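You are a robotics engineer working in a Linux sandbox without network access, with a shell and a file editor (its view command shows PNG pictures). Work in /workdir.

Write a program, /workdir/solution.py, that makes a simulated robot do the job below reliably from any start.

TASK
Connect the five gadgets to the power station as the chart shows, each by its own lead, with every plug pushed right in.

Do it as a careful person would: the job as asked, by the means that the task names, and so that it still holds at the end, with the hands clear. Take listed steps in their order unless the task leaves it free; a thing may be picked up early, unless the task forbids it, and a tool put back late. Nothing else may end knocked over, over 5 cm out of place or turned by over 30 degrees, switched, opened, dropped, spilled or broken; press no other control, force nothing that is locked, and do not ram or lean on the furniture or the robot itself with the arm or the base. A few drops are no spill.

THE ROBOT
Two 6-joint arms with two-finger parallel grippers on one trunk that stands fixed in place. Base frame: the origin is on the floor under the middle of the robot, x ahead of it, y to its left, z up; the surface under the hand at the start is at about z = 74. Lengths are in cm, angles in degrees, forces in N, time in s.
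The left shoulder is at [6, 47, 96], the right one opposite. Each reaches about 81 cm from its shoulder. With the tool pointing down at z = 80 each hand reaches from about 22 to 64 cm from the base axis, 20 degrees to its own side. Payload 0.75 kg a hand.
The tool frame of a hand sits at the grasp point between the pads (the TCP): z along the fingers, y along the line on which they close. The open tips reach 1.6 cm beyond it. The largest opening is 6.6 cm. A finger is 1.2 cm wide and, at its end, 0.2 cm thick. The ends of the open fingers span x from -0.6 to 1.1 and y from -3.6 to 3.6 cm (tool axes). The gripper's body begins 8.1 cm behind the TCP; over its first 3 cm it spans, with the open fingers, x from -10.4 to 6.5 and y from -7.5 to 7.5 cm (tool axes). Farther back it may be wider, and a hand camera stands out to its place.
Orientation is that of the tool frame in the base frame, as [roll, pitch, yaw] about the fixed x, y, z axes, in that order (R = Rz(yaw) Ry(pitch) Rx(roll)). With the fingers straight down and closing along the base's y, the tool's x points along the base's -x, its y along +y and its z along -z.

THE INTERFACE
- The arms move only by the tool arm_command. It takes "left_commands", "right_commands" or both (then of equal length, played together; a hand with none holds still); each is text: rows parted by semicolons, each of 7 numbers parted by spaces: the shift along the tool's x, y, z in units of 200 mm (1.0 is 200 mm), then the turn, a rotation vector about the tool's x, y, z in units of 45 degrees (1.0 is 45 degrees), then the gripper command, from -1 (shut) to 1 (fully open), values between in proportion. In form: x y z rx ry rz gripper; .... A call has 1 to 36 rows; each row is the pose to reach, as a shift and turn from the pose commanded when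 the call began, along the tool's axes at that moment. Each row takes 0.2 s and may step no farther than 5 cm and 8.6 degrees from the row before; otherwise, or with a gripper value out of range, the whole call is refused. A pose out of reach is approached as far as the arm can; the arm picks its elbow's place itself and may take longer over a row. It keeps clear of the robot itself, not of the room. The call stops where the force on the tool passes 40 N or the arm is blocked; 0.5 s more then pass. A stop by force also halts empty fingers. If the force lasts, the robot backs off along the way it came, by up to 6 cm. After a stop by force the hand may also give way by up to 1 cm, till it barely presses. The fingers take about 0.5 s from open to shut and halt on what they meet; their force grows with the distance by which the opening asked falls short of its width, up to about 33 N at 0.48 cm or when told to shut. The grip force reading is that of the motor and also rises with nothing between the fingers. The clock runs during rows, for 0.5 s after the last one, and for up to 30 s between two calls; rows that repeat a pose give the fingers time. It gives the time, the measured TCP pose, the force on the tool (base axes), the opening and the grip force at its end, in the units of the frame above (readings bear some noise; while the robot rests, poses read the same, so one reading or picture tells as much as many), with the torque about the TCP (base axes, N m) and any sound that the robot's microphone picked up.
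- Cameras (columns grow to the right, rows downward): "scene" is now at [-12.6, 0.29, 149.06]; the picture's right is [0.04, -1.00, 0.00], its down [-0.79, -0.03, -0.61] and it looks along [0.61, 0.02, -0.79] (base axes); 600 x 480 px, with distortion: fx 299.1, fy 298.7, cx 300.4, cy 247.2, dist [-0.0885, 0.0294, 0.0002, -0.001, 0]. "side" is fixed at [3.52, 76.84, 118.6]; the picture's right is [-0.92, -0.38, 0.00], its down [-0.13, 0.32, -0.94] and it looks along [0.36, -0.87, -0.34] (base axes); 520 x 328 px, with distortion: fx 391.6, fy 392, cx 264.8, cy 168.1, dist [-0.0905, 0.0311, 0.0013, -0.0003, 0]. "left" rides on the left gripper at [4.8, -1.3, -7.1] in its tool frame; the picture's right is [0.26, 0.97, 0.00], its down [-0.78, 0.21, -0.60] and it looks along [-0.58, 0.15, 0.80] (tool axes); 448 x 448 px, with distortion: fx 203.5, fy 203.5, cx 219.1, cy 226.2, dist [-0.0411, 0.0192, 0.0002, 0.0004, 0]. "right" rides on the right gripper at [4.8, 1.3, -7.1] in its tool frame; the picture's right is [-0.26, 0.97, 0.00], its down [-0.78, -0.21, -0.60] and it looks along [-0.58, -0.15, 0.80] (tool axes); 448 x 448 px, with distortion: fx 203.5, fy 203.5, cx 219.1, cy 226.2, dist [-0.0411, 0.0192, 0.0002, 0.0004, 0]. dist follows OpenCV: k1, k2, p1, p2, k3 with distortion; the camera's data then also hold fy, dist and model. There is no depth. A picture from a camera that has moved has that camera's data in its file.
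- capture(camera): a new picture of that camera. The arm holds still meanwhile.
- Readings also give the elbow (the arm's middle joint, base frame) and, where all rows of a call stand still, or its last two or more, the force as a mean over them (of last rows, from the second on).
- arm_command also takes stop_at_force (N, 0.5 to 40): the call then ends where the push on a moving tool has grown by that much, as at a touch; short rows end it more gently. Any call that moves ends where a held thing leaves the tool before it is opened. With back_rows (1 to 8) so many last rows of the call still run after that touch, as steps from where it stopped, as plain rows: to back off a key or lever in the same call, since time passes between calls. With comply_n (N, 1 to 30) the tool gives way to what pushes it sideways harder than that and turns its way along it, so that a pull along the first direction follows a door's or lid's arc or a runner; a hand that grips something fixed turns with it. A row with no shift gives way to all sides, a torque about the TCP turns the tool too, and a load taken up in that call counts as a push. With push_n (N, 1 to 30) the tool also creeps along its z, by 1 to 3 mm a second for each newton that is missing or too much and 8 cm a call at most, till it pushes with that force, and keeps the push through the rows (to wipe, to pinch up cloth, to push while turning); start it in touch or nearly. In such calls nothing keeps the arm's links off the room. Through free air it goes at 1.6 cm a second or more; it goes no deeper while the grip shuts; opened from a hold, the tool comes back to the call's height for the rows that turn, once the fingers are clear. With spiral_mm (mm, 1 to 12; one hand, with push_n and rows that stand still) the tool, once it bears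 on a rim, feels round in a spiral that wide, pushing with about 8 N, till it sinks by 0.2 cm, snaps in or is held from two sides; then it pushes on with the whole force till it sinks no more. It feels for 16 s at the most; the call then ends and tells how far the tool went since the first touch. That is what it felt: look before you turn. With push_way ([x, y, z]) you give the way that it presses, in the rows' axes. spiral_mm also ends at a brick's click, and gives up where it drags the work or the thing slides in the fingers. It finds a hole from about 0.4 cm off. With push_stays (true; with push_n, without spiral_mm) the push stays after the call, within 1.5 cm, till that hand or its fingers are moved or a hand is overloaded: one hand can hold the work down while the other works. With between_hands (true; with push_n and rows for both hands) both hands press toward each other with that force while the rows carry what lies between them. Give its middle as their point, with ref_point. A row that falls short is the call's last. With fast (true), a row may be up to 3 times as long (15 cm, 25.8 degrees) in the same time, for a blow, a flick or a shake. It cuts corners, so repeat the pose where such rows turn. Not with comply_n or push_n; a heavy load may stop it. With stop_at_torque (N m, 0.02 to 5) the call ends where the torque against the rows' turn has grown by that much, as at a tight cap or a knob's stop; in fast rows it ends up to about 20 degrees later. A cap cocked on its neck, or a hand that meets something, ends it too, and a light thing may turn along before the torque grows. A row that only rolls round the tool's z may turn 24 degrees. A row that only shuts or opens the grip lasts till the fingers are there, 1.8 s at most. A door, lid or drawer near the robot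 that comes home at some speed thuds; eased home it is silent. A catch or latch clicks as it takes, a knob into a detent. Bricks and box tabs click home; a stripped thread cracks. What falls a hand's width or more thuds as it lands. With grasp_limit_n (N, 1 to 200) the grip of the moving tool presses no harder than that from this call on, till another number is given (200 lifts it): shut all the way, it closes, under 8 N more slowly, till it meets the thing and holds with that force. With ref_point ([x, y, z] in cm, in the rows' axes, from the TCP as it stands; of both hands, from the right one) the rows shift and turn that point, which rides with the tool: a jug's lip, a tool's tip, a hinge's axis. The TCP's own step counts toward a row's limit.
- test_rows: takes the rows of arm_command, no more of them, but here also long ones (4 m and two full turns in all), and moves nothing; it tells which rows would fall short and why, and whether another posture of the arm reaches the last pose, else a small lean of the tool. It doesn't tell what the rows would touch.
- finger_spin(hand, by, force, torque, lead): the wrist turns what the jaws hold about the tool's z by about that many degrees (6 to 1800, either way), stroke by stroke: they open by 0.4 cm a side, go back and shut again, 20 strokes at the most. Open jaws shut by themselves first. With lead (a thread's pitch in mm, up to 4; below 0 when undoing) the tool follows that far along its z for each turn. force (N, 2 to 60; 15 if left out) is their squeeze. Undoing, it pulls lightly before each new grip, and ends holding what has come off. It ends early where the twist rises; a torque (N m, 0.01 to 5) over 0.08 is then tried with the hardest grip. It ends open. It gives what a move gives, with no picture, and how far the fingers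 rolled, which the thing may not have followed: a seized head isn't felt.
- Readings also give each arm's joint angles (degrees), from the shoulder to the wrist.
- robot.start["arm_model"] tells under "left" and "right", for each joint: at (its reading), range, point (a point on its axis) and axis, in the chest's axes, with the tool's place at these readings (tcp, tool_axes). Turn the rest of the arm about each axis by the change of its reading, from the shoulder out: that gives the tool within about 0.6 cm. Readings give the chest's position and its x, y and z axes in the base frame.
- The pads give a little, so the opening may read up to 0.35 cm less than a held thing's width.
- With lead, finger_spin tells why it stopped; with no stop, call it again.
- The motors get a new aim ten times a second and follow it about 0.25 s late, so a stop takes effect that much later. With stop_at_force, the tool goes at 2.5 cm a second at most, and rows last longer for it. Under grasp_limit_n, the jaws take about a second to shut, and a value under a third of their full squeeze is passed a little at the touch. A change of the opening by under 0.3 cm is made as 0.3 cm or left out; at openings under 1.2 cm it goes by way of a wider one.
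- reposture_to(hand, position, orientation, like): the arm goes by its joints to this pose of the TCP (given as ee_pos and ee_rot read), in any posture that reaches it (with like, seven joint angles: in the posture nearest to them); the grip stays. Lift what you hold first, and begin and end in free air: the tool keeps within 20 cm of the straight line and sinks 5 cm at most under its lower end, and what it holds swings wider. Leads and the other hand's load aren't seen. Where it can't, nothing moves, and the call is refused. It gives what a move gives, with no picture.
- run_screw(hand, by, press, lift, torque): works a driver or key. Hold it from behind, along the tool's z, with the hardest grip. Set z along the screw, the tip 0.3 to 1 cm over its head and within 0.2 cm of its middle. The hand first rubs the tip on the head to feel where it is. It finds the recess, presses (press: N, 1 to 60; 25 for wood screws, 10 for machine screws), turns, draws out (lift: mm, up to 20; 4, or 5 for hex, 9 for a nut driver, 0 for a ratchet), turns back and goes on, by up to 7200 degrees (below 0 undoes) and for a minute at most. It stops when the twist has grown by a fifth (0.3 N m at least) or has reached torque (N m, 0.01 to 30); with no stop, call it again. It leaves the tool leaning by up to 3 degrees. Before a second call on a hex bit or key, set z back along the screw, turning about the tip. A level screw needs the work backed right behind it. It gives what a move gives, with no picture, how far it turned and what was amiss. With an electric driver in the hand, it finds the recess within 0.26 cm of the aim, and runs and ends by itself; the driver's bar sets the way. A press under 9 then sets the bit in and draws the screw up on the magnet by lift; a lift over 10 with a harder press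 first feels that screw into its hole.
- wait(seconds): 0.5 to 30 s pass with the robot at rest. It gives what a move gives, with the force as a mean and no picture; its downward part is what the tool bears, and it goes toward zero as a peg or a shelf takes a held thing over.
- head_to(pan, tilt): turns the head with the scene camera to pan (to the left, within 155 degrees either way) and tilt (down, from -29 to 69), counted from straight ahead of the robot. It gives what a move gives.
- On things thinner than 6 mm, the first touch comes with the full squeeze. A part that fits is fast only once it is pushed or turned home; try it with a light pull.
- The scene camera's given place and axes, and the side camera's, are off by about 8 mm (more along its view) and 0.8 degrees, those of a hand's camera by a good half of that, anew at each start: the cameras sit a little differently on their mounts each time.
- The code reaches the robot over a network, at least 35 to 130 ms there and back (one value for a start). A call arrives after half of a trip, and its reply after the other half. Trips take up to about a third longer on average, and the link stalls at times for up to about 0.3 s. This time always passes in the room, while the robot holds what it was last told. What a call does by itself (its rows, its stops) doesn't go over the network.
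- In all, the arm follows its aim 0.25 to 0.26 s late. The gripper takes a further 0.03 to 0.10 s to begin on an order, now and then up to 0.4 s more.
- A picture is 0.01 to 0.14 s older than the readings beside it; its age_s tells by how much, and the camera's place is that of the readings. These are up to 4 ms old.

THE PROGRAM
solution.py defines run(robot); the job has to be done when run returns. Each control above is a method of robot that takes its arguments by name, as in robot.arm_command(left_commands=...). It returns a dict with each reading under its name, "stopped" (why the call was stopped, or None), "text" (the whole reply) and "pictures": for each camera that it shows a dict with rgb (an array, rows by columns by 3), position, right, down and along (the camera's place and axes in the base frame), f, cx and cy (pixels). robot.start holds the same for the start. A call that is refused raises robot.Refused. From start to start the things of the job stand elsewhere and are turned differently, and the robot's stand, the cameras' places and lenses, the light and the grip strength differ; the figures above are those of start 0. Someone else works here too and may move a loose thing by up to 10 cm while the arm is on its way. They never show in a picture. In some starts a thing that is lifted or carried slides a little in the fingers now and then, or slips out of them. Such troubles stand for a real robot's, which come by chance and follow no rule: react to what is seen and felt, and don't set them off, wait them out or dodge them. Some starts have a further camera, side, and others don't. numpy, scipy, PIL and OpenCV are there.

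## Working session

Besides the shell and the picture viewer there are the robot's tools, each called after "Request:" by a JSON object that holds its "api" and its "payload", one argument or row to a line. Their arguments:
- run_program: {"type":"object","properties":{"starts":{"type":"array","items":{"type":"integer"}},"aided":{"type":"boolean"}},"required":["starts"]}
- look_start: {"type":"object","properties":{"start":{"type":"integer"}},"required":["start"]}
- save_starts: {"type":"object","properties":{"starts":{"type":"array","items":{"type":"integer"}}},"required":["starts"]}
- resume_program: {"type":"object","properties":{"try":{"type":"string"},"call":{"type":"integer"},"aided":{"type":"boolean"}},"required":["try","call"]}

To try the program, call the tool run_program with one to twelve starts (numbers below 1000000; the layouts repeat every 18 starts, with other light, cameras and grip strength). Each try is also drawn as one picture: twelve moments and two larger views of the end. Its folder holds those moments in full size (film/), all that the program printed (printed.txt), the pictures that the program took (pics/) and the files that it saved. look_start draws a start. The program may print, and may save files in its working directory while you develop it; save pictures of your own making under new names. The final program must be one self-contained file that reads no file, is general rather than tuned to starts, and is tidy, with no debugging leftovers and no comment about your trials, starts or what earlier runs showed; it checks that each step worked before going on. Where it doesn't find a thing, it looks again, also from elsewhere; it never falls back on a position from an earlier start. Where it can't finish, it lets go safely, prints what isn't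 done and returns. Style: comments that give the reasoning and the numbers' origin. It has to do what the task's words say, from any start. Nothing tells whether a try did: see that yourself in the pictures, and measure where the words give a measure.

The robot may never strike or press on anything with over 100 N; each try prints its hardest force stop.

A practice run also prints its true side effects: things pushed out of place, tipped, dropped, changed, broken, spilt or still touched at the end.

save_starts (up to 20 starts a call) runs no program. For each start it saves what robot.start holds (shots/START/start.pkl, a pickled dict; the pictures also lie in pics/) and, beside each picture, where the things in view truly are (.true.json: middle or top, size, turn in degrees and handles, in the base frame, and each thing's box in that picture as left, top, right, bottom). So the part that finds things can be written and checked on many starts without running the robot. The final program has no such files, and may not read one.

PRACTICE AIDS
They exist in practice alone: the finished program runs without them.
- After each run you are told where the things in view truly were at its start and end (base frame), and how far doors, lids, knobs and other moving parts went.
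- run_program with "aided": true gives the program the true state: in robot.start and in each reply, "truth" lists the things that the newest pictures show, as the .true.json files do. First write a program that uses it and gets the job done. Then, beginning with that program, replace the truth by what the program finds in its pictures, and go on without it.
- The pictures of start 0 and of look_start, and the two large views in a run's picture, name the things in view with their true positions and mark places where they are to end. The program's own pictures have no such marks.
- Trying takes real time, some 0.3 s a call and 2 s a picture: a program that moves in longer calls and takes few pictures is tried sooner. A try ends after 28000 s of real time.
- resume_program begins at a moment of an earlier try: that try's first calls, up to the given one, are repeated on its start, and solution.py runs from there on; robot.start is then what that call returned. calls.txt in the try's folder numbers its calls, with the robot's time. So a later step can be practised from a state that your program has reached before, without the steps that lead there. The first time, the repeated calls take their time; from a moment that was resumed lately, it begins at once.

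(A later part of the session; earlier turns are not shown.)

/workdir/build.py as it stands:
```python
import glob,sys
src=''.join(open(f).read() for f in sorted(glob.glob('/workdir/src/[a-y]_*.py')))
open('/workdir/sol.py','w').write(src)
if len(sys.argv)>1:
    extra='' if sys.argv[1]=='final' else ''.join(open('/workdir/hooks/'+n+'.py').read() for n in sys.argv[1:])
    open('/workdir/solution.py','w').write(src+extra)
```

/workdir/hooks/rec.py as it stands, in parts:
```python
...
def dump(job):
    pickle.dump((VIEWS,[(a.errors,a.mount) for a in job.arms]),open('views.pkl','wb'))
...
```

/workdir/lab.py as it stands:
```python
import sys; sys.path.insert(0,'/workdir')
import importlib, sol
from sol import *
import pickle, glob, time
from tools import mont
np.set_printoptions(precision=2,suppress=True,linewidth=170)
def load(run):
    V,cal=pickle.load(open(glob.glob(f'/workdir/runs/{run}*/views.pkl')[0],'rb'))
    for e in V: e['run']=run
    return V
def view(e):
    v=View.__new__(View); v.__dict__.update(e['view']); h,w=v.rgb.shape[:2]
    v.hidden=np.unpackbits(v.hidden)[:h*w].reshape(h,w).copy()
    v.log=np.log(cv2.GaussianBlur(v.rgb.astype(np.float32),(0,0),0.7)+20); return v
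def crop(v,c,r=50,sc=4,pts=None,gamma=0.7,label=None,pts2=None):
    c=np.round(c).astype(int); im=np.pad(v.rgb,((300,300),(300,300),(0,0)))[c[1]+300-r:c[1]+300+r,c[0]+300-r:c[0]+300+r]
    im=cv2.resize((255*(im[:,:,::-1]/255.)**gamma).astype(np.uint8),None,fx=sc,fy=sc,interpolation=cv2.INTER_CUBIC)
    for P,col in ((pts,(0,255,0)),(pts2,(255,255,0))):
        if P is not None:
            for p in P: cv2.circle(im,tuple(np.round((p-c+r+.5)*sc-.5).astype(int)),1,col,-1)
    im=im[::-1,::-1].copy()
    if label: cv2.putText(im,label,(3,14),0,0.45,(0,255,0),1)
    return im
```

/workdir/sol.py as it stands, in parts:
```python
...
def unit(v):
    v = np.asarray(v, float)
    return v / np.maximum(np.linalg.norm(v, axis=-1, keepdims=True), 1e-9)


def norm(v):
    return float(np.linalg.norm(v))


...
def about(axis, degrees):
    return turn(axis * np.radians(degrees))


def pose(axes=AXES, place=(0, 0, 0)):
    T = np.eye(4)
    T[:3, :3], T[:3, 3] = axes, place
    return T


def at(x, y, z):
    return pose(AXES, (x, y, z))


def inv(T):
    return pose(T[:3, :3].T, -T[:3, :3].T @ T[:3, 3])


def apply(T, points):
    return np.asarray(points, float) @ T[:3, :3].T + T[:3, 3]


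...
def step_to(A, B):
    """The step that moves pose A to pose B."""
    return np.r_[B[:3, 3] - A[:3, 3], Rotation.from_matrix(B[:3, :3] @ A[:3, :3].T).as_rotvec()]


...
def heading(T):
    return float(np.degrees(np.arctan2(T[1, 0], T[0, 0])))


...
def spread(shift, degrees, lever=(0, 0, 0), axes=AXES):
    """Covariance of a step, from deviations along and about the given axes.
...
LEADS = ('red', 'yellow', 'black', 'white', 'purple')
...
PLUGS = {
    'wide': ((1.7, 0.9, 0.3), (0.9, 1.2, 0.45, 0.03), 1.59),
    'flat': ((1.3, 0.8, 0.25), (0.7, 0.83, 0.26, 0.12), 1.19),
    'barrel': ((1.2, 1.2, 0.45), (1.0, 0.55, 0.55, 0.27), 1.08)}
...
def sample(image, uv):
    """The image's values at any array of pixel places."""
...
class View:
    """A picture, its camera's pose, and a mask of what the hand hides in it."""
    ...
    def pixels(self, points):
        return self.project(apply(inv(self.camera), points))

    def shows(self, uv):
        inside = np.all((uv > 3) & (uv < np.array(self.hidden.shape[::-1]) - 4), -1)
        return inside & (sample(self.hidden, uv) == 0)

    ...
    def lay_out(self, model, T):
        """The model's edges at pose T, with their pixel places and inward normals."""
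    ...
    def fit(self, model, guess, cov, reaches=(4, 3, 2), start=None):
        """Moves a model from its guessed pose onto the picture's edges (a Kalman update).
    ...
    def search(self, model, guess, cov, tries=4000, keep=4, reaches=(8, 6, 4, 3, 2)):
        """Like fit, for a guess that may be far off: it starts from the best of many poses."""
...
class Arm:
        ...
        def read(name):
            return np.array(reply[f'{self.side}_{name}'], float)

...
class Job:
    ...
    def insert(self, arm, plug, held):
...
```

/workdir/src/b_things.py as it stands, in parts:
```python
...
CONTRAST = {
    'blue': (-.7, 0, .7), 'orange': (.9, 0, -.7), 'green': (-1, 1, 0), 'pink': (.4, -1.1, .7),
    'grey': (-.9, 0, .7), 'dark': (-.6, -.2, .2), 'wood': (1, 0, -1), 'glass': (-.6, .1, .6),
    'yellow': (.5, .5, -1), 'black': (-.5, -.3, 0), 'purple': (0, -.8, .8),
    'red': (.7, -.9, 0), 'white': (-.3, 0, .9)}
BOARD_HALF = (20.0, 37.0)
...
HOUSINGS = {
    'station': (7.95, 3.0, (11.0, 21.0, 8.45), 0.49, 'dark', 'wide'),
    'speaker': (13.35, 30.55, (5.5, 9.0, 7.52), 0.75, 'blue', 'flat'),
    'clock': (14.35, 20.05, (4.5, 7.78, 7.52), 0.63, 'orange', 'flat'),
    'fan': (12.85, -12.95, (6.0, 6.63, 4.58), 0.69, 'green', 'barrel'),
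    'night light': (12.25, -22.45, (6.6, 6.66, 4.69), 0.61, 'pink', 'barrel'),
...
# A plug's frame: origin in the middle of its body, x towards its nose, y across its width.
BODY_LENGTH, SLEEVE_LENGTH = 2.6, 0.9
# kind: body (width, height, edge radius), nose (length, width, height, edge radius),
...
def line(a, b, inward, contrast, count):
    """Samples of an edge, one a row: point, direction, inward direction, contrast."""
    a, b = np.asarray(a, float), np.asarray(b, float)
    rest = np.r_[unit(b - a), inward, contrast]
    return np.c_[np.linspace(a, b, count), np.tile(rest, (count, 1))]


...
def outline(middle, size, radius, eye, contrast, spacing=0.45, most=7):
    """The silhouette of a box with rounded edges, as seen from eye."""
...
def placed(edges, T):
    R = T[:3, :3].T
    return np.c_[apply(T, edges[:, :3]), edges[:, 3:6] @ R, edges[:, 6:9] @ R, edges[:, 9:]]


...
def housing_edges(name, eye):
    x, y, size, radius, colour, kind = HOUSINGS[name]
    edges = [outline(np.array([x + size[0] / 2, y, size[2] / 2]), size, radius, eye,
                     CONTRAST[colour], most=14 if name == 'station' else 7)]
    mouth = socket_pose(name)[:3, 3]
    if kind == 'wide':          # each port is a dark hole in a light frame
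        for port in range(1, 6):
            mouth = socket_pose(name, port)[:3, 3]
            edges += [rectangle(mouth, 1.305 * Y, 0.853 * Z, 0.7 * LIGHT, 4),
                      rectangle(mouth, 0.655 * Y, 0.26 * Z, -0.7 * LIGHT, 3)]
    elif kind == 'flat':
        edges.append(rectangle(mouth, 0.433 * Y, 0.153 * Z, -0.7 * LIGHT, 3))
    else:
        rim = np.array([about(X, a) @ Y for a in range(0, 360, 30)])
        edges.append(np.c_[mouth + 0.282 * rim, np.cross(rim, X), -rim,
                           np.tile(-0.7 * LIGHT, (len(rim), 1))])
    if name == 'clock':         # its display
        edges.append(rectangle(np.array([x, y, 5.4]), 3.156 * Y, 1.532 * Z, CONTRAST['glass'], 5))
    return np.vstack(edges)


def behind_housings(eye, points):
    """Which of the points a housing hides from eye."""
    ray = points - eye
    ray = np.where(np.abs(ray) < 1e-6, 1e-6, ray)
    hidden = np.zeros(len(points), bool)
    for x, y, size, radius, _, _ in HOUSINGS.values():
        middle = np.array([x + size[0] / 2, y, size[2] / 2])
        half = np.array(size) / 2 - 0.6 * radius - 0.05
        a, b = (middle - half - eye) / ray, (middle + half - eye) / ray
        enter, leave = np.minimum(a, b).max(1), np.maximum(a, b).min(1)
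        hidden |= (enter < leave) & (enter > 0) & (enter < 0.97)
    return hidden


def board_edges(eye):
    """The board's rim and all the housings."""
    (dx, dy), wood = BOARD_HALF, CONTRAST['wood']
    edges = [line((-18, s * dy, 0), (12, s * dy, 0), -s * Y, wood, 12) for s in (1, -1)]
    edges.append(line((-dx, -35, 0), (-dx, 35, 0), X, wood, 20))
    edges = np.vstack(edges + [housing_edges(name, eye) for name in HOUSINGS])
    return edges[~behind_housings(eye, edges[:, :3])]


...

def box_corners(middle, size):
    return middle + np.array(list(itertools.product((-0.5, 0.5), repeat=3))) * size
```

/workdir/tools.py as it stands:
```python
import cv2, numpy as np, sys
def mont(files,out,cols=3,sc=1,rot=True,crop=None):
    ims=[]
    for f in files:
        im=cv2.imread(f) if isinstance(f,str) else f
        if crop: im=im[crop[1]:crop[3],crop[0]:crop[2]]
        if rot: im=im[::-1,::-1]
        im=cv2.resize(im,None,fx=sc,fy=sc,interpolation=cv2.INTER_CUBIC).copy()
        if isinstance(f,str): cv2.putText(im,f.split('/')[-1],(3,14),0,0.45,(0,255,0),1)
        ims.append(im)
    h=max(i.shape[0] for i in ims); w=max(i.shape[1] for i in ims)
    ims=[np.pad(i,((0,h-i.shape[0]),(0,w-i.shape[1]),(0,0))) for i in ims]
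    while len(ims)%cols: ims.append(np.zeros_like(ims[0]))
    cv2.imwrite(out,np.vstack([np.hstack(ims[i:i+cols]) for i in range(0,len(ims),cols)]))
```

View /workdir/tmp/b.png

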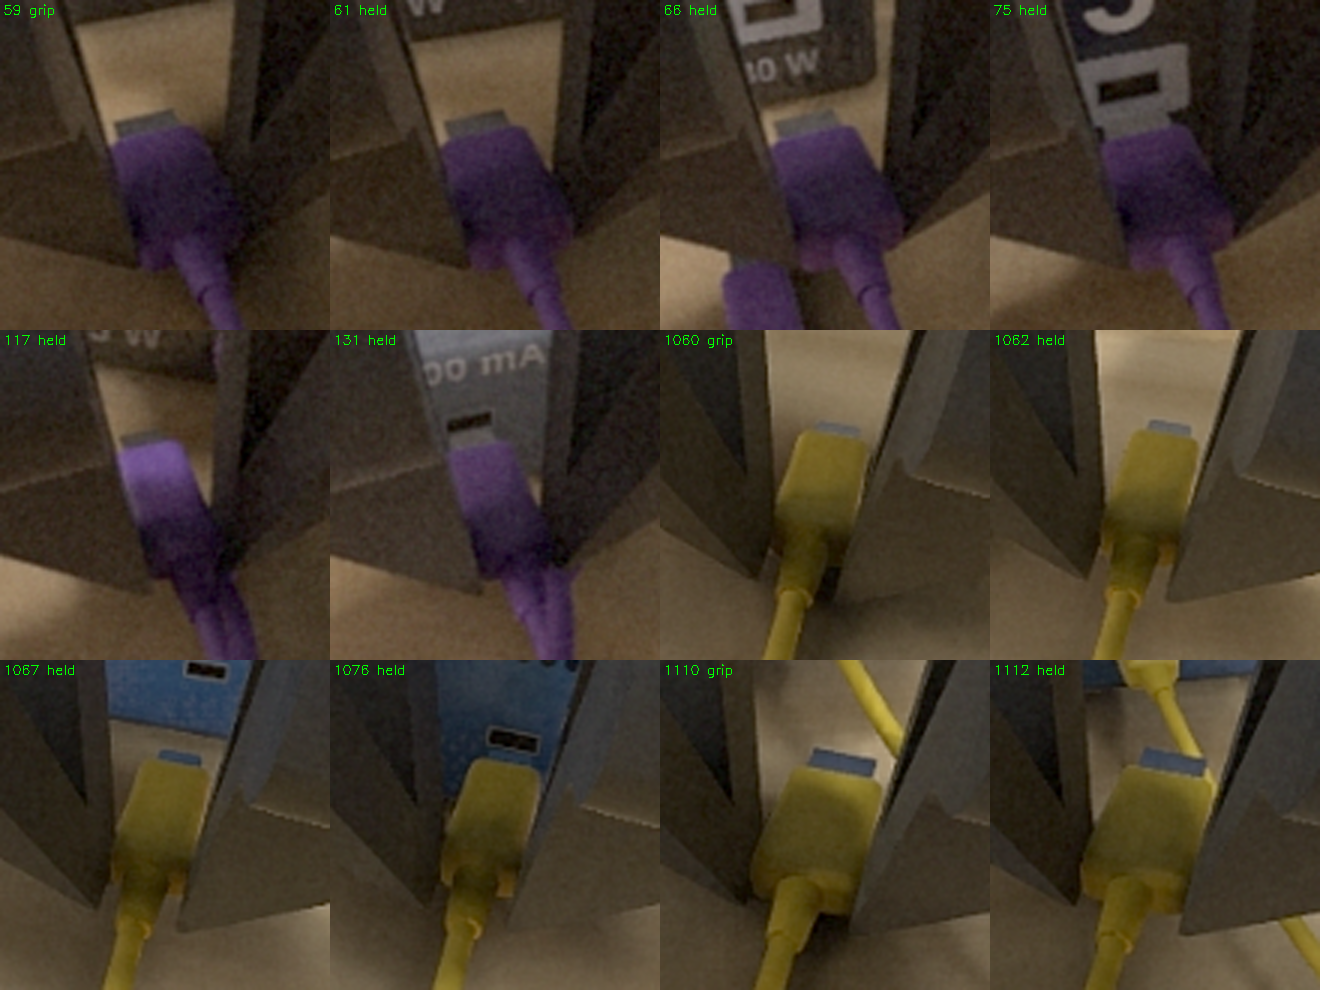

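```bash
cd /workdir && cat > tmp/old.py <<'EOF'
# convert the older calibration pictures into the new log format
import sys; sys.path.insert(0,'/workdir')
import pickle, numpy as np, os, scn, sol
V=scn.load(); Ts,G=pickle.load(open('/workdir/tmp/poses3.pkl','rb'))
out={}
k=0
for st in (0,2,3,13):
    L=[x for x in pickle.load(open(f'/workdir/runs/006_start{st}/log.pkl','rb'))]
    for c,tag,o in L:
        if tag=='':
            v=sol.View(o['pictures']['scene']); f=v.search(sol.board_edges,sol.at(41,0,74.9),sol.spread((7,8,.6),(.7,.7,5)),30000,6); v.camera=sol.inv(f.pose)@v.given; tg='scene'; M=None
        elif tag=='view':
            v=sol.View(o['pictures'][c]); v.camera=sol.at(-.05,.06,0)@Ts[k]; v.hidden=V[k].mask; M=V[k].M; v.tool=v.camera@sol.inv(M); v.gap=6.6; k+=1; tg='calib'
            f=v.fit(sol.board_edges,np.eye(4),sol.spread(.2,.6,lever=-v.camera[:3,3])); v.camera=sol.inv(f.pose)@v.camera
            if f.share<0.45: continue
        else: continue
        d=dict(v.__dict__); d.pop('log'); d['hidden']=np.packbits(d['hidden'])
        out.setdefault(st,[]).append(dict(tag=tg,n=k,view=d,mount=M,truth={},tboard=None))
    os.makedirs(f'/workdir/runs/o{st:02d}',exist_ok=True); pickle.dump((out[st],None),open(f'/workdir/runs/o{st:02d}/views.pkl','wb')); print(st,len(out[st]))
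EOF
python3 tmp/old.py; cat >> lab.py <<'EOF'
HOME=[('yellow','wide',29.9),('yellow','flat',24.1),('black','wide',16.4),('black','barrel',10.6),('purple','wide',2.9),('purple','flat',-2.9),('red','wide',-10.6),('red','barrel',-16.4),('white','wide',-24.1),('white','flat',-29.9)]
EOF
python3 - <<'EOF'
from lab import *
for run in ('o00','o02','o03','o13','015'):
    V=[e for e in load(run) if e['tag']=='calib']; S={}
    for e in V:
        v=view(e); lg=np.log(cv2.GaussianBlur(v.rgb.astype(np.float32),(0,0),0.8)+6)
        f=np.dstack([lg[...,0]-lg[...,1],lg[...,2]-lg[...,1],lg[...,1]])
        g=np.stack(np.meshgrid(np.arange(-19,7,.5),np.arange(-36,36,.5),[0]),-1).reshape(-1,3); uv=v.pixels(g); ok=v.shows(uv)&(apply(inv(v.camera),g)[:,2]>2)
        w=sample(f,uv[ok]); ref=np.median(w,0); S.setdefault('wood',[]).append(w[::7]-ref); S.setdefault('ref',[]).append(ref[None])
        g=np.stack(np.meshgrid(np.arange(-15,7,.5),[-43,-41,41,43],[-.9]),-1).reshape(-1,3); uv=v.pixels(g); ok=v.shows(uv)&(apply(inv(v.camera),g)[:,2]>2)
        if ok.any(): S.setdefault('table',[]).append(sample(f,uv[ok])-ref)
        for c,k,y in HOME:
            g=np.array([[.93+a,y+b,PLUGS[k][0][1]] for a in (-.8,-.4,0,.4) for b in (-.2,.2)]); uv=v.pixels(g); ok=v.shows(uv)&(np.linalg.norm(g-v.camera[:3,3],axis=1)<25)&(apply(inv(v.camera),g)[:,2]>2)
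            if ok.all(): S.setdefault(c,[]).append(sample(f,uv)-ref)
    print(run)
    for k in ('ref','wood','table',*LEADS):
        a=np.vstack(S[k]); print('  ',k.ljust(7),*np.percentile(a,(2,50,98),axis=0).T)
EOF
```

```text
0 41
2 41
3 41
13 41
o00
   ref     [0.23 0.28 0.33] [-0.53 -0.49 -0.45] [4.34 4.8  4.95]
   wood    [-0.17  0.    0.23] [-0.21 -0.    0.48] [-1.13  0.    0.38]
   table   [-0.25 -0.21 -0.17] [0.32 0.4  0.46] [-0.35  0.02  0.19]
   red     [0.67 0.89 0.98] [0.12 0.27 0.34] [-1.47 -0.94 -0.47]
   yellow  [-0.04 -0.01  0.01] [-1.26 -1.1  -0.83] [0.01 0.19 0.46]
   black   [-0.23 -0.2  -0.14] [0.34 0.43 0.5 ] [-1.39 -1.04 -0.75]
   white   [-0.21 -0.19 -0.17] [0.33 0.37 0.41] [0.03 0.38 0.77]
   purple  [0.1  0.17 0.22] [1.02 1.1  1.15] [-1.35 -0.7  -0.3 ]
o02
   ref     [0.16 0.18 0.19] [-0.37 -0.33 -0.3 ] [4.27 4.64 4.87]
   wood    [-0.15 -0.    0.21] [-0.25  0.    0.43] [-1.16  0.    0.45]
   table   [-0.24 -0.22 -0.2 ] [0.35 0.39 0.42] [-0.34  0.04  0.4 ]
   red     [0.52 0.85 0.97] [0.09 0.27 0.37] [-1.63 -0.87 -0.19]
   yellow  [-0.03 -0.01  0.02] [-0.98 -0.88 -0.76] [-0.37  0.22  0.61]
   black   [-0.25 -0.2  -0.04] [0.11 0.41 0.45] [-1.83 -1.18 -0.31]
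   white   [-0.2  -0.19 -0.17] [0.31 0.37 0.4 ] [-0.33  0.27  0.62]
   purple  [0.11 0.16 0.19] [0.97 1.07 1.12] [-1.45 -0.49 -0.21]
o03
   ref     [0.19 0.23 0.25] [-0.42 -0.39 -0.35] [4.25 4.6  4.86]
   wood    [-0.16 -0.    0.24] [-0.38  0.    0.43] [-1.1   0.    0.42]
   table   [-0.25 -0.22 -0.17] [0.32 0.38 0.43] [-0.5   0.03  0.3 ]
   red     [0.68 0.85 0.98] [0.14 0.27 0.34] [-1.49 -0.79 -0.06]
   yellow  [-0.05 -0.01  0.02] [-1.01 -0.9  -0.75] [-0.25  0.21  0.59]
   black   [-0.24 -0.2  -0.09] [0.28 0.4  0.47] [-1.69 -1.13 -0.76]
   white   [-0.22 -0.19 -0.14] [0.27 0.36 0.4 ] [-0.25  0.27  0.73]
   purple  [0.11 0.16 0.23] [0.94 1.06 1.13] [-1.22 -0.58 -0.01]
o13
   ref     [0.16 0.21 0.25] [-0.45 -0.41 -0.38] [4.36 4.6  4.8 ]
   wood    [-0.17  0.    0.2 ] [-0.34 -0.    0.58] [-1.04  0.    0.37]
   table   [-0.24 -0.22 -0.2 ] [0.36 0.39 0.43] [-0.33  0.08  0.32]
   red     [0.7  0.89 0.96] [0.16 0.27 0.34] [-1.33 -0.74 -0.46]
   yellow  [-0.03 -0.01  0.01] [-1.   -0.89 -0.63] [-0.13  0.23  0.5 ]
   black   [-0.23 -0.2  -0.14] [0.3  0.41 0.45] [-1.59 -1.04 -0.87]
   white   [-0.22 -0.2  -0.18] [0.34 0.38 0.41] [0.13 0.37 0.66]
   purple  [0.11 0.16 0.19] [1.01 1.08 1.13] [-1.12 -0.62 -0.25]
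015
   ref     [0.18 0.21 0.25] [-0.38 -0.36 -0.35] [4.47 4.72 4.86]
   wood    [-0.14 -0.    0.4 ] [-0.21 -0.    0.42] [-1.06 -0.    0.37]
   table   [-0.25 -0.23 -0.18] [0.33 0.38 0.42] [-0.06  0.1   0.29]
   red     [0.75 0.86 0.97] [0.13 0.25 0.33] [-1.49 -0.81 -0.45]
   yellow  [-0.03 -0.01  0.03] [-0.99 -0.87 -0.75] [-0.31  0.2   0.48]
   black   [-0.23 -0.2  -0.17] [0.34 0.41 0.46] [-1.43 -1.01 -0.8 ]
   white   [-0.23 -0.2  -0.17] [0.31 0.36 0.39] [-0.11  0.34  0.7 ]
   purple  [0.11 0.16 0.19] [1.02 1.08 1.12] [-1.02 -0.43 -0.23]
```

```bash
cd /workdir/src && python3 - <<'EOF'
import re
s=open('b_things.py').read()
s=s.replace("'black': (-.5, -.3, 0)","'black': (-.9, 0, .5)")
open('b_things.py','w').write(s)
s=open('b_things.py').read()
old=s[s.index('def behind_housings'):s.index('def board_edges')]
new='''def crossings(eye, points, middle, size):
    """Whether each ray from eye through a point meets a box, and if so before the point."""
    ray = points - eye
    ray = np.where(np.abs(ray) < 1e-6, 1e-6, ray)
    a, b = (middle - size / 2 - eye) / ray, (middle + size / 2 - eye) / ray
    enter, leave = np.minimum(a, b).max(1), np.maximum(a, b).min(1)
    meets = (enter < leave) & (enter > 0)
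    return meets, meets & (enter < 0.97)


def housing_box(name):
    x, y, size = HOUSINGS[name][:3]
    return np.array([x + size[0] / 2, y, size[2] / 2]), np.array(size)


def behind_housings(eye, points):
    hidden = np.zeros(len(points), bool)
    for name, housing in HOUSINGS.items():
        middle, size = housing_box(name)
        hidden |= crossings(eye, points, middle, size - 1.2 * housing[3] - 0.1)[1]
    return hidden


'''
s=s.replace(old,new)
s=s.replace("""    edges = [outline(np.array([x + size[0] / 2, y, size[2] / 2]), size, radius, eye,
                     CONTRAST[colour], most=14 if name == 'station' else 7)]""","""    edges = [outline(*housing_box(name), radius, eye, CONTRAST[colour],
                     most=14 if name == 'station' else 7)]""")
s=s.replace("    x, y, size, radius, colour, kind = HOUSINGS[name]","    x, y, _, radius, colour, kind = HOUSINGS[name]")
s=s.replace('''def box_corners''','''def plug_edges(kind, colour, eye, with_nose=True):
    """A plug's silhouette: body, the cord's tapering sleeve, and the metal nose."""
    (width, height, radius), nose, _ = PLUGS[kind]
    size, contrast = np.array([BODY_LENGTH, width, height]), CONTRAST[colour]
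    body = outline(np.zeros(3), size, radius, eye, contrast, spacing=0.2, most=9)
    root, end = -BODY_LENGTH / 2 * X, -(BODY_LENGTH / 2 + SLEEVE_LENGTH) * X
    sleeve_box = (root + end) / 2, np.array([SLEEVE_LENGTH, 0.75, 0.75])
    body = body[~crossings(eye, body[:, :3], *sleeve_box)[0]]
    side = unit(np.cross(X, eye))
    rest = [line(root - 0.1 * X + s * SLEEVE_RADII[0] * side, end + s * SLEEVE_RADII[1] * side,
                 -s * side, contrast, 5) for s in (1, -1)]
    if with_nose:
        middle = (BODY_LENGTH + nose[0]) / 2 * X
        rest.append(outline(middle, nose[:3], nose[3], eye, CONTRAST['grey'], spacing=0.2))
    rest = np.vstack(rest)
    return np.vstack([body, rest[~crossings(eye, rest[:, :3], np.zeros(3), size + 0.06)[0]]])


def box_corners''')
s=s.replace("BODY_LENGTH, SLEEVE_LENGTH = 2.6, 0.9","BODY_LENGTH, SLEEVE_LENGTH, SLEEVE_RADII = 2.6, 0.9, (0.32, 0.24)")
open('b_things.py','w').write(s)
EOF
cat > e_plugs.py <<'EOF'
# ------------------------------------------------------------- finding plugs

# (log R/G, log B/G) of each lead less that of the board's wood. Taken against the wood,
# these hardly change with the light or a camera's colour cast.
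HUES = {'red': (0.87, 0.27), 'yellow': (-0.01, -0.9), 'purple': (0.16, 1.08),
        'black': (-0.2, 0.39), 'white': (-0.2, 0.39)}


def ramp(value, zero, one):
    return np.clip((value - zero) / (one - zero), 0, 1)


def on_board(points, margin=0.0):
    return np.all(np.abs(points[..., :2]) < np.array(BOARD_HALF) - margin, -1)


class Colours:
    """How much each pixel of a view looks like each lead, from 0 to 1."""

    def __init__(self, view):
        self.view = view
        height, width = view.hidden.shape
        uv = np.stack(np.meshgrid(np.arange(width), np.arange(height)), -1).astype(np.float32)
        lens = np.array([[view.focal[0], 0, view.centre[0]], [0, view.focal[1], view.centre[1]],
                         [0, 0, 1]])
        xy = cv2.undistortPoints(uv.reshape(-1, 1, 2), lens, view.distortion).reshape(-1, 2)
        rays, eye = np.c_[xy, np.ones(len(xy))] @ view.camera[:3, :3].T, view.camera[:3, 3]
        ground = eye + rays * (eye[2] / np.maximum(-rays[:, 2:], 1e-3))
        free = (on_board(ground, -14) & (ground[:, 0] < 16) & ~behind_housings(eye, ground)
                & (view.hidden.ravel() == 0))
        self.ground, self.free = ground.reshape(height, width, 3), free.reshape(height, width)
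        wood = self.free & on_board(self.ground, 0.3)
        log = np.log(cv2.GaussianBlur(view.rgb.astype(np.float32), (0, 0), 0.7) + 6)
        hue = log[..., ::2] - log[..., 1:2]
        self.hue = hue - (np.median(hue[wood], 0) if wood.sum() > 500 else (0.22, -0.4))
        # Black and white differ in brightness alone: against their surroundings, black is
        # about 1.1 darker in log G and white 0.35 brighter. The grey table has their hue.
        grey = np.clip(40 * log[..., 1], 0, 255).astype(np.uint8)
        window = 2 * int(np.clip(2.5 * view.focal[0] / eye[2], 8, 50)) + 1
        grey[~self.free] = np.median(grey[self.free]) if self.free.any() else 0
        self.lighter = log[..., 1] - cv2.medianBlur(grey, window) / 40
        self.wood, self.maps = wood, {}

    def of(self, colour):
        if colour not in self.maps:
            hue = np.array(HUES[colour], np.float32)
            share = self.hue @ hue / (hue @ hue)
            aside = np.linalg.norm(self.hue - np.clip(share, 0, 1.25)[..., None] * hue, axis=-1)
            likeness = ramp(share, 0.2, 0.75) * ramp(aside, 0.32, 0.16)
            if colour == 'black':
                likeness *= ramp(self.lighter, -0.2, -0.45)
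            elif colour == 'white':
                likeness *= ramp(self.lighter - 0.45 * ~self.wood, -0.4, -0.2)
            self.maps[colour] = (likeness * self.free).astype(np.float32)
        return self.maps[colour]

    def from_above(self, image, middle, half, per_cm, height=0.5):
        """The image laid onto a level plane, and the place of each of its cells."""
        steps = np.arange(-half, half + 1e-6, 1 / per_cm)
        cells = np.stack(np.meshgrid(middle[0] + steps, middle[1] + steps, [height],
                                     indexing='ij'), -1)[:, :, 0]
        ahead = apply(inv(self.view.camera), cells)[..., 2] > 2
        uv = self.view.pixels(cells)
        return sample(image, uv) * (ahead & self.view.shows(uv)), cells


def lying(kind, x, y, yaw, on_edge=False):
    width, height, _ = PLUGS[kind][0]
    return pose(about(Z, yaw) @ about(X, 90 * on_edge), (x, y, (width if on_edge else height) / 2))


def likeness(colours, colour, kind, T, shifts=np.zeros((1, 3))):
    """How well a plug at T, shifted by each of shifts, matches: colour inside, none outside."""
    view, image = colours.view, colours.of(colour)
    eye = apply(inv(T), view.camera[:3, 3])
    edges = placed(plug_edges(kind, colour, eye, False), T)
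    gap = max(0.13, 1.1 * norm(eye) / view.focal[0])        # just over a pixel
    cord = apply(T, np.outer([-1.6, -2.0, -2.4, -2.8], X))
    core = apply(T, np.outer([-0.8, -0.3, 0.3, 0.8], X))

    def mean(points):
        return sample(image, view.pixels(points + shifts[:, None])).mean(1)

    border = mean(edges[:, :3] + gap * edges[:, 6:9]) - mean(edges[:, :3] - gap * edges[:, 6:9])
    return 0.7 * border + 0.15 * mean(cord) + 0.15 * mean(core)


class Sighting:
    def __init__(self, kind, on_edge, found, score):
        self.kind, self.on_edge, self.pose, self.score = kind, on_edge, found, score


def lying_spread(T, shift, yaw):
    """A plug lies flat, give or take a cord under it."""
    return spread((shift, shift, 0.06), (4, 2, yaw), axes=about(Z, heading(T)))


def spot_plugs(colours, colour, kinds, middle, half):
    """For each thick patch of the colour within half of middle, what it may be, best first."""
    view, per_cm = colours.view, 10
    above, cells = colours.from_above(colours.of(colour), middle, half, per_cm)
    patch = (cv2.GaussianBlur(above, (0, 0), 1) > 0.45).astype(np.uint8)
    thickness = cv2.GaussianBlur(cv2.distanceTransform(patch, cv2.DIST_L2, 5), (0, 0), 2) / per_cm
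    patches = []
    for _ in range(4):
        k = np.unravel_index(np.argmax(thickness), thickness.shape)
        if thickness[k] < 0.28:         # a cord is 0.175 to either side, a plug at least 0.4
            break
        place = cells[k]
        thickness[np.linalg.norm(cells - place, axis=-1) < 1.4] = 0
        grid = np.arange(-1, 1.01, 0.167)
        shifts = np.array(list(itertools.product(grid, grid, [0])))
        turned = [(likeness(colours, colour, kinds[0], lying(kinds[0], *place[:2], yaw), shifts)
                   .max(), yaw) for yaw in range(-180, 180, 15)]
        sightings = []
        for kind, on_edge in itertools.product(kinds, (False, True)):
            if on_edge and kind == 'barrel':
                continue
            tried = []
            for _, yaw in sorted(turned, reverse=True)[:4]:
                T = lying(kind, *place[:2], yaw, on_edge)
                scores = likeness(colours, colour, kind, T, shifts)
                tried.append((scores.max(), at(*shifts[np.argmax(scores)]) @ T))
            T = max(tried, key=lambda t: t[0])[1]
            model = lambda eye: plug_edges(kind, colour, eye)
            reach = max(0.25 * view.focal[0] / norm(place - view.camera[:3, 3]), 2)
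            T = view.fit(model, T, lying_spread(T, 0.3, 10), (reach, 2, 2)).pose
            score = likeness(colours, colour, kind, T)[0] - 0.05 * on_edge
            sightings.append(Sighting(kind, on_edge, T, score))
        patches.append(sorted(sightings, key=lambda s: -s.score))
    patches.sort(key=lambda p: -p[0].score)
    return [p for k, p in enumerate(patches)
            if all(norm(p[0].pose[:3, 3] - q[0].pose[:3, 3]) > 1 for q in patches[:k])]


EOF
cd /workdir && python3 build.py && cat > tmp/d1.py <<'EOF'
from lab import *
SM=dict(red='barrel',black='barrel',yellow='flat',white='flat',purple='flat')
R=[]; t=time.time(); bad=[]
for run in ('o00','o02','o03','o13','015'):
    V=[e for e in load(run) if e['tag']=='calib'][::3]
    for e in V:
        v=view(e); C=Colours(v)
        for c,k,y in HOME:
            P=np.array([[.93+a,y+b,.5] for a in (-2.5,2.2) for b in (-1,1)]); d=norm(P.mean(0)-v.camera[:3,3])
            if not v.shows(v.pixels(P)).all() or d>28 or (apply(inv(v.camera),P)[:,2]<3).any(): continue
            ps=spot_plugs(C,c,('wide',SM[c]),(0.9,y),3)
            if not ps: print('none',run,e['n'],c,k,d); continue
            s=ps[0][0]; st=step_to(lying(k,.93,y,0),s.pose)*[1,1,1,57.3,57.3,57.3]
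            ok=s.kind==k and not s.on_edge and abs(st[5])<15
            R.append((c,k,d,ok,s.score,s.score-ps[0][1].score,st))
            if not ok: print('bad',run,e['n'],c,k,round(d),[(s.kind,s.on_edge,round(s.score,2)) for s in ps[0]],st)
print(len(R),time.time()-t)
for c,k,y in HOME:
    for lo,hi in ((0,16),(16,30)):
        r=[x for x in R if x[:2]==(c,k) and x[3] and lo<x[2]<=hi]
        if r: a=np.array([x[6] for x in r]); print(c.ljust(7),k.ljust(7),hi,len(r),np.percentile([x[4] for x in r],(0,50)),np.percentile([x[5] for x in r],(0,50)),np.median(a,0),a.std(0))
EOF
PYTHONPATH=. python3 tmp/d1.py
```

```text
Traceback (most recent call last):
  File "/workdir/tmp/d1.py", line 1, in <module>
    from lab import *
  File "/workdir/lab.py", line 2, in <module>
    import importlib, sol
  File "/workdir/sol.py", line 9, in <module>
    import cv2
ModuleNotFoundError: No module named 'cv2'
```

```bash
cd /workdir && cat > py <<'EOF'
#!/bin/sh
PYTHONPATH=$PYTHONPATH:/workdir exec python3 "$@"
EOF
chmod +x py; ./py tmp/d1.py
```

```text
bad o00 1 black wide 26 [('barrel', False, np.float32(0.77)), ('wide', True, np.float32(0.75)), ('wide', False, np.float32(0.61))] [ 0.45  0.02  0.16  0.19 -0.19 -2.1 ]
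bad o00 13 black wide 15 [('barrel', False, np.float32(0.88)), ('wide', False, np.float32(0.68)), ('wide', True, np.float32(0.67))] [-0.17  0.16  0.16 -0.21 -0.16  3.09]
bad o00 16 black wide 26 [('barrel', False, np.float32(0.82)), ('wide', True, np.float32(0.55)), ('wide', False, np.float32(0.46))] [ 0.2   0.06  0.15 -0.39 -0.07  3.07]
bad o02 41 black wide 27 [('barrel', False, np.float32(0.89)), ('wide', True, np.float32(0.7)), ('wide', False, np.float32(0.66))] [ 0.24 -0.1   0.16  0.43 -0.3  -2.8 ]
bad o02 53 black wide 16 [('barrel', False, np.float32(0.77)), ('wide', False, np.float32(0.69)), ('wide', True, np.float32(0.67))] [-0.27  0.1   0.16 -0.16 -0.    3.04]
bad o02 56 black wide 27 [('barrel', False, np.float32(0.8)), ('wide', True, np.float32(0.73)), ('wide', False, np.float32(0.57))] [ 0.27 -0.11  0.15 -0.88 -0.01 -0.36]
bad o02 56 black barrel 25 [('wide', True, np.float32(0.53)), ('barrel', False, np.float32(0.5)), ('wide', False, np.float32(0.41))] [-0.15 -0.06  0.24 94.53  0.61  0.51]
bad o03 81 black wide 25 [('barrel', False, np.float32(0.82)), ('wide', True, np.float32(0.67)), ('wide', False, np.float32(0.67))] [ 0.63  0.01  0.16  0.14 -0.06  0.54]
bad o03 93 black wide 15 [('barrel', False, np.float32(0.84)), ('wide', True, np.float32(0.74)), ('wide', False, np.float32(0.71))] [-0.12  0.15  0.14  0.    0.33  5.06]
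bad o03 96 black wide 27 [('barrel', False, np.float32(0.79)), ('wide', True, np.float32(0.64)), ('wide', False, np.float32(0.55))] [ 0.6   0.05  0.16 -0.56 -0.06  0.02]
bad o03 96 black barrel 24 [('wide', True, np.float32(0.56)), ('barrel', False, np.float32(0.55)), ('wide', False, np.float32(0.48))] [-0.11 -0.04  0.24 94.24  0.12  0.32]
bad o13 121 black wide 25 [('wide', True, np.float32(0.78)), ('barrel', False, np.float32(0.77)), ('wide', False, np.float32(0.74))] [ 0.19  0.17  0.41 92.82 -0.78 -0.47]
bad o13 127 yellow wide 20 [('flat', False, np.float32(0.83)), ('wide', False, np.float32(0.82)), ('flat', True, np.float32(0.76)), ('wide', True, np.float32(0.67))] [ 0.1   0.3  -0.05  0.77 -0.49  1.84]
bad o13 133 black wide 16 [('barrel', False, np.float32(0.86)), ('wide', False, np.float32(0.7)), ('wide', True, np.float32(0.6))] [ 0.43  0.11  0.16 -0.26 -0.07  1.89]
bad o13 136 black wide 27 [('barrel', False, np.float32(0.84)), ('wide', True, np.float32(0.58)), ('wide', False, np.float32(0.46))] [ 0.19  0.07  0.16 -0.68 -0.16  2.7 ]
bad 015 24 black wide 19 [('barrel', False, np.float32(0.83)), ('wide', False, np.float32(0.67)), ('wide', True, np.float32(0.58))] [-0.37  0.09  0.15 -0.1  -0.3   2.3 ]
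bad 015 45 red wide 15 [('barrel', False, np.float32(0.82)), ('wide', False, np.float32(0.8)), ('wide', True, np.float32(0.77))] [-0.04  0.32  0.16  0.08 -0.05  4.71]
137 33.8086051940918
yellow  wide    16 3 [0.78 0.95] [0.07 0.2 ] [-0.    0.1   0.01 -0.83 -0.07  0.4 ] [0.01 0.02 0.   0.17 1.12 1.1 ]
yellow  wide    30 9 [0.76 0.84] [0.02 0.21] [-0.1   0.03  0.   -1.52  0.91  0.41] [0.07 0.06 0.01 1.72 0.41 0.83]
yellow  flat    30 11 [0.75 0.89] [0.03 0.12] [-0.01  0.04  0.02 -0.06  0.05  0.11] [0.05 0.06 0.01 1.33 0.22 0.81]
black   wide    16 1 [0.86 0.86] [0.12 0.12] [ 0.07 -0.01 -0.07  1.39  2.31 -1.  ] [0. 0. 0. 0. 0. 0.]
black   wide    30 4 [0.86 0.94] [0.17 0.22] [ 0.02  0.01 -0.03 -2.62  1.45 -0.58] [0.01 0.01 0.01 0.54 0.61 0.24]
black   barrel  16 8 [0.69 0.76] [0.01 0.06] [ 0.    0.01 -0.02  1.13  0.81  0.96] [0.14 0.11 0.01 1.81 0.35 0.69]
black   barrel  30 5 [0.53 0.74] [0.01 0.06] [0.02 0.01 0.   0.78 0.24 0.04] [0.01 0.04 0.01 0.68 0.22 0.84]
purple  wide    16 7 [0.96 0.97] [0.22 0.26] [-0.01 -0.    0.04 -2.18 -0.9   0.64] [0.07 0.04 0.03 1.53 1.09 0.69]
purple  wide    30 10 [0.87 0.94] [0.1  0.22] [ 0.08  0.07  0.   -0.81 -0.1  -0.13] [0.04 0.07 0.01 1.58 0.38 0.57]
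purple  flat    16 5 [0.99 0.99] [0.13 0.27] [ 0.   -0.03 -0.01 -0.78 -0.02 -0.08] [0.09 0.04 0.03 1.02 0.49 0.77]
purple  flat    30 13 [0.91 0.94] [0.07 0.12] [ 0.1   0.   -0.   -0.17  0.01 -0.03] [0.05 0.08 0.01 0.78 0.33 0.82]
red     wide    16 1 [0.94 0.94] [0.26 0.26] [ 0.14  0.01 -0.03 -1.01  1.22 -1.5 ] [0. 0. 0. 0. 0. 0.]
red     wide    30 11 [0.84 0.9 ] [0.01 0.17] [ 0.04 -0.02 -0.01  0.76  0.76 -0.37] [0.03 0.06 0.01 1.66 0.33 0.54]
red     barrel  16 1 [0.9 0.9] [0.15 0.15] [ 0.03  0.15 -0.01  2.38  0.31  0.07] [0. 0. 0. 0. 0. 0.]
red     barrel  30 9 [0.73 0.9 ] [0.04 0.07] [-0.02  0.04  0.   -0.33  0.16 -0.66] [0.04 0.04 0.01 0.64 0.32 0.43]
white   wide    16 4 [0.83 0.87] [0.19 0.31] [-0.06  0.06  0.04 -2.52  0.59 -0.72] [0.03 0.05 0.01 2.02 0.39 0.56]
white   wide    30 8 [0.8  0.89] [0.15 0.18] [-0.    0.06  0.01  0.1   0.23  0.48] [0.04 0.05 0.01 1.81 0.55 0.72]
white   flat    16 5 [0.87 0.91] [0.04 0.18] [ 0.03  0.07  0.01  0.39  0.04 -0.66] [0.06 0.04 0.01 1.35 0.39 0.44]
white   flat    30 5 [0.89 0.91] [0.01 0.24] [ 0.01  0.02  0.01  0.09  0.07 -0.32] [0.02 0.04 0.01 1.38 0.21 0.18]
```

```bash
cd /workdir && cat > tmp/d2.py <<'EOF'
from lab import *
ims=[]
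for run,n,c,k,y in (('o00',13,'black','wide',16.4),('o03',93,'black','wide',16.4),('015',24,'black','wide',16.4),('o02',56,'black','barrel',10.6),('015',45,'red','wide',-10.6),('o13',127,'yellow','wide',29.9)):
    e=[e for e in load(run) if e['n']==n and e['tag']=='calib'][0]; v=view(e); C=Colours(v); T=lying(k,.93,y,0)
    ed,uv,nn=v.lay_out(lambda eye:plug_edges(k,c,eye),T); cen=v.pixels(T[:3,3])
    ims.append(crop(v,cen,40,4,uv,label=f'{run} {n}'))
    v.rgb=np.repeat((C.of(c)*255).astype(np.uint8)[...,None],3,2); ims.append(crop(v,cen,40,4,uv,gamma=1))
mont(ims,'tmp/b.png',4,1,rot=False)
EOF
./py tmp/d2.py
```

```text
(no output)
```

View /workdir/tmp/b.png

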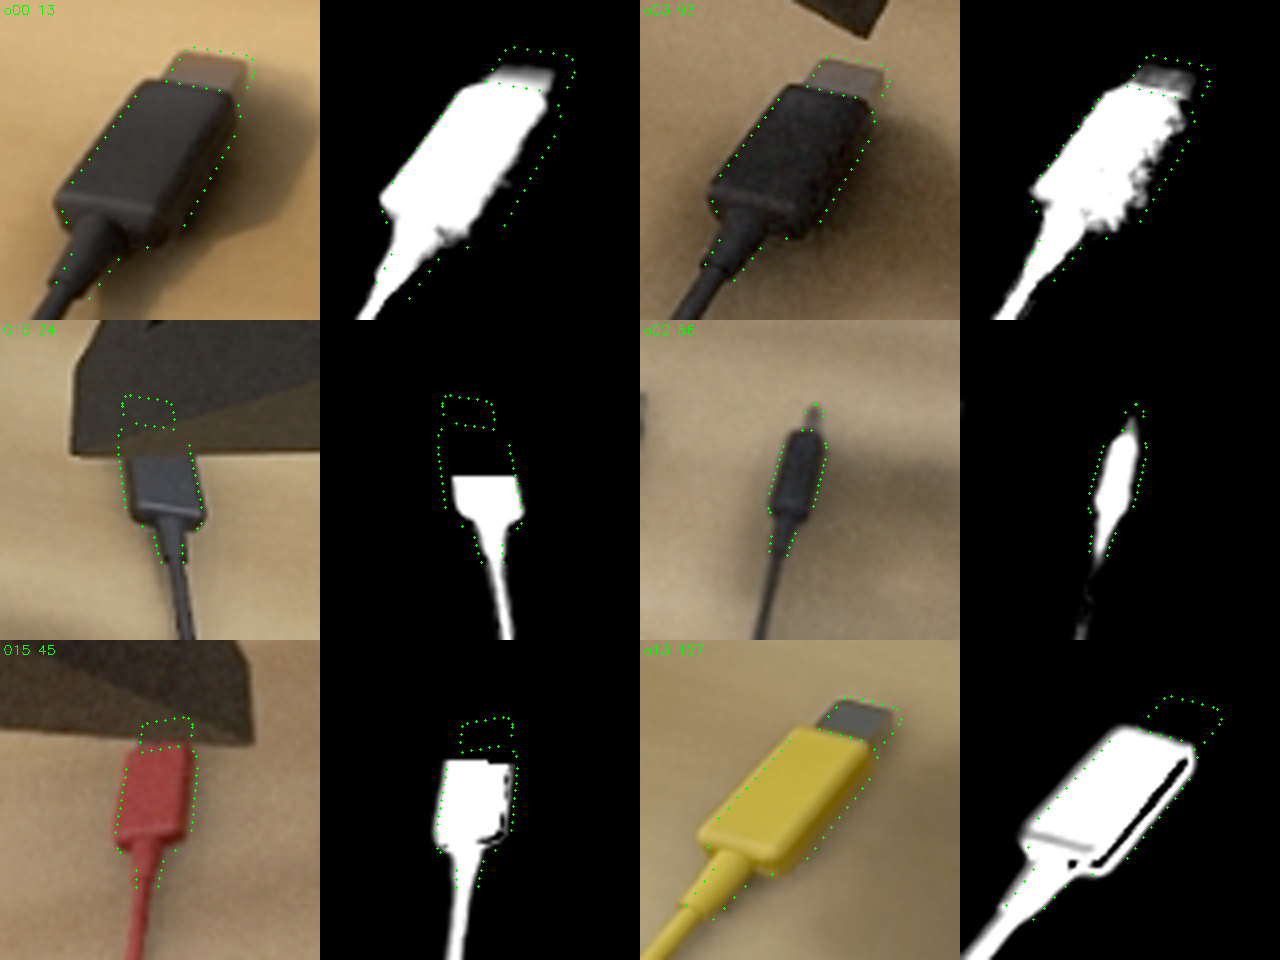

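```bash
cd /workdir && python3 - <<'EOF'
s=open('src/e_plugs.py').read()
s=s.replace("np.clip(share, 0, 1.25)","np.clip(share, -0.5, 2)")
s=s.replace("""            likeness = ramp(share, 0.2, 0.75) * ramp(aside, 0.32, 0.16)
            if colour == 'black':
                likeness *= ramp(self.lighter, -0.2, -0.45)
            elif colour == 'white':
                likeness *= ramp(self.lighter - 0.45 * ~self.wood, -0.4, -0.2)
""","""            likeness = ramp(share, 0.2, 0.75)
            if colour == 'black':       # its sides mirror the wood, but are darker than shadows
                likeness = ramp(np.minimum(share, 1) - 0.8 * self.lighter, 0.6, 1.1)
                likeness *= ramp(self.lighter + 0.2 * ~self.wood, -0.2, -0.45)
            elif colour == 'white':
                likeness *= ramp(self.lighter - 0.45 * ~self.wood, -0.4, -0.2)
            likeness *= ramp(aside / np.maximum(share, 1), 0.32, 0.16)
""")
s=s.replace("""            T = view.fit(model, T, lying_spread(T, 0.3, 10), (reach, 2, 2)).pose
            score = likeness(colours, colour, kind, T)[0] - 0.05 * on_edge
            sightings.append(Sighting(kind, on_edge, T, score))""","""            found = view.fit(model, T, lying_spread(T, 0.3, 10), (reach, 2, 2))
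            score = 0.7 * likeness(colours, colour, kind, found.pose)[0] + 0.3 * found.share
            sightings.append(Sighting(kind, on_edge, found.pose, score - 0.05 * on_edge))""")
open('src/e_plugs.py','w').write(s)
EOF
python3 build.py; sed -i 's/\[::3\]/[::2]/; s/for a in (-2.5,2.2) for b in (-1,1)/for a in (-2.5,1,2.2) for b in (-1,0,1)/; s/round(s.score,2)/round(float(s.score),2)/' tmp/d1.py; ./py tmp/d1.py | cut -c1-150
```

```text
bad o00 17 black wide 23 [('barrel', False, 0.76), ('wide', False, 0.76), ('wide', True, 0.67)] [ 0.2  -0.06  0.17  0.15  0.05  1.24]
bad o00 31 white flat 27 [('wide', False, 0.83), ('flat', False, 0.81), ('wide', True, 0.72), ('flat', True, 0.71)] [-0.02 -0.03  0.05  7.49 -0.89 -0.
bad o02 57 black barrel 20 [('wide', True, 0.81), ('barrel', False, 0.7), ('wide', False, 0.57)] [-0.21 -0.08  0.24 97.53  0.08 -0.2 ]
bad o02 59 black barrel 13 [('wide', False, 0.69), ('barrel', False, 0.66), ('wide', True, 0.58)] [-0.19 -0.36 -0.15 -1.83 -0.07 -3.55]
bad o13 139 black barrel 13 [('wide', True, 0.74), ('barrel', False, 0.73), ('wide', False, 0.69)] [-0.61 -0.47  0.25 90.06 -0.32 -0.7 ]
192 59.51881456375122
yellow  wide    16 7 [0.79 0.89] [0.18 0.26] [ 0.01  0.1   0.01 -0.29  2.07  0.08] [0.09 0.05 0.03 1.6  0.35 0.65]
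yellow  wide    30 10 [0.69 0.83] [0.12 0.15] [-0.08  0.03 -0.   -1.71  0.84  0.56] [0.07 0.06 0.01 1.84 0.54 0.74]
yellow  flat    16 3 [0.86 0.88] [0.14 0.15] [-0.02  0.01 -0.   -0.78 -0.45  0.51] [0.01 0.05 0.01 2.15 0.67 1.14]
yellow  flat    30 13 [0.68 0.86] [0.04 0.14] [-0.02  0.08  0.02 -0.42 -0.05  0.2 ] [0.06 0.07 0.01 1.1  0.28 0.95]
black   wide    16 5 [0.68 0.82] [0.06 0.15] [ 0.    0.04 -0.02 -0.88  0.29 -0.37] [0.02 0.03 0.01 0.48 0.72 0.35]
black   wide    30 16 [0.74 0.84] [0.08 0.16] [ 0.01  0.03 -0.02 -1.48  1.27  0.26] [0.02 0.06 0.01 3.39 0.48 1.12]
black   barrel  16 10 [0.71 0.88] [0.05 0.14] [ 0.06  0.02 -0.02  2.54  0.36  0.35] [0.06 0.04 0.01 2.92 0.48 1.18]
black   barrel  30 11 [0.8  0.88] [0.05 0.1 ] [ 0.02  0.05 -0.01  1.57  0.48  0.43] [0.03 0.03 0.01 1.49 0.29 0.89]
purple  wide    16 9 [0.76 0.91] [0.03 0.35] [-0.01 -0.01  0.01 -0.73 -0.65  0.55] [0.1  0.07 0.03 1.58 1.   0.64]
purple  wide    30 14 [0.85 0.89] [0.13 0.24] [ 0.06  0.01 -0.   -1.02 -0.39 -0.04] [0.03 0.06 0.01 1.38 0.36 0.63]
purple  flat    16 7 [0.9  0.92] [0.13 0.19] [ 0.15  0.01  0.01  0.9  -0.3  -0.54] [0.14 0.06 0.03 2.09 0.48 0.52]
purple  flat    30 17 [0.86 0.92] [0.07 0.15] [ 0.1  -0.02 -0.   -0.16  0.02 -0.28] [0.05 0.1  0.01 1.32 0.34 0.76]
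red     wide    16 3 [0.78 0.79] [0.09 0.1 ] [ 0.02  0.19 -0.03  2.55 -0.11 -1.2 ] [0.18 0.11 0.04 2.18 0.19 1.97]
red     wide    30 8 [0.84 0.88] [0.15 0.23] [ 0.02  0.01 -0.01  1.84  0.82 -0.44] [0.03 0.05 0.01 1.52 0.42 0.61]
red     barrel  16 6 [0.7  0.86] [0.1  0.13] [ 0.01  0.1   0.   -0.24  0.26 -0.01] [0.05 0.05 0.02 1.42 0.36 0.96]
red     barrel  30 14 [0.77 0.87] [0.1  0.13] [-0.04  0.04 -0.   -0.08  0.2  -0.01] [0.05 0.04 0.01 1.42 0.17 0.65]
white   wide    16 5 [0.73 0.77] [0.08 0.14] [-0.07  0.03  0.05  0.98 -0.18 -0.5 ] [0.02 0.03 0.01 2.38 0.9  0.61]
white   wide    30 12 [0.74 0.87] [0.08 0.21] [-0.01  0.05  0.   -0.04  0.31  0.06] [0.07 0.05 0.01 1.18 0.61 0.84]
white   flat    16 8 [0.8  0.89] [0.12 0.25] [ 0.02  0.07  0.02  0.42 -0.   -0.5 ] [0.06 0.03 0.01 0.77 0.35 0.29]
white   flat    30 9 [0.84 0.9 ] [0.1  0.29] [-0.01  0.01  0.01 -1.49  0.23 -0.21] [0.05 0.03 0.01 1.12 0.15 0.42]
```

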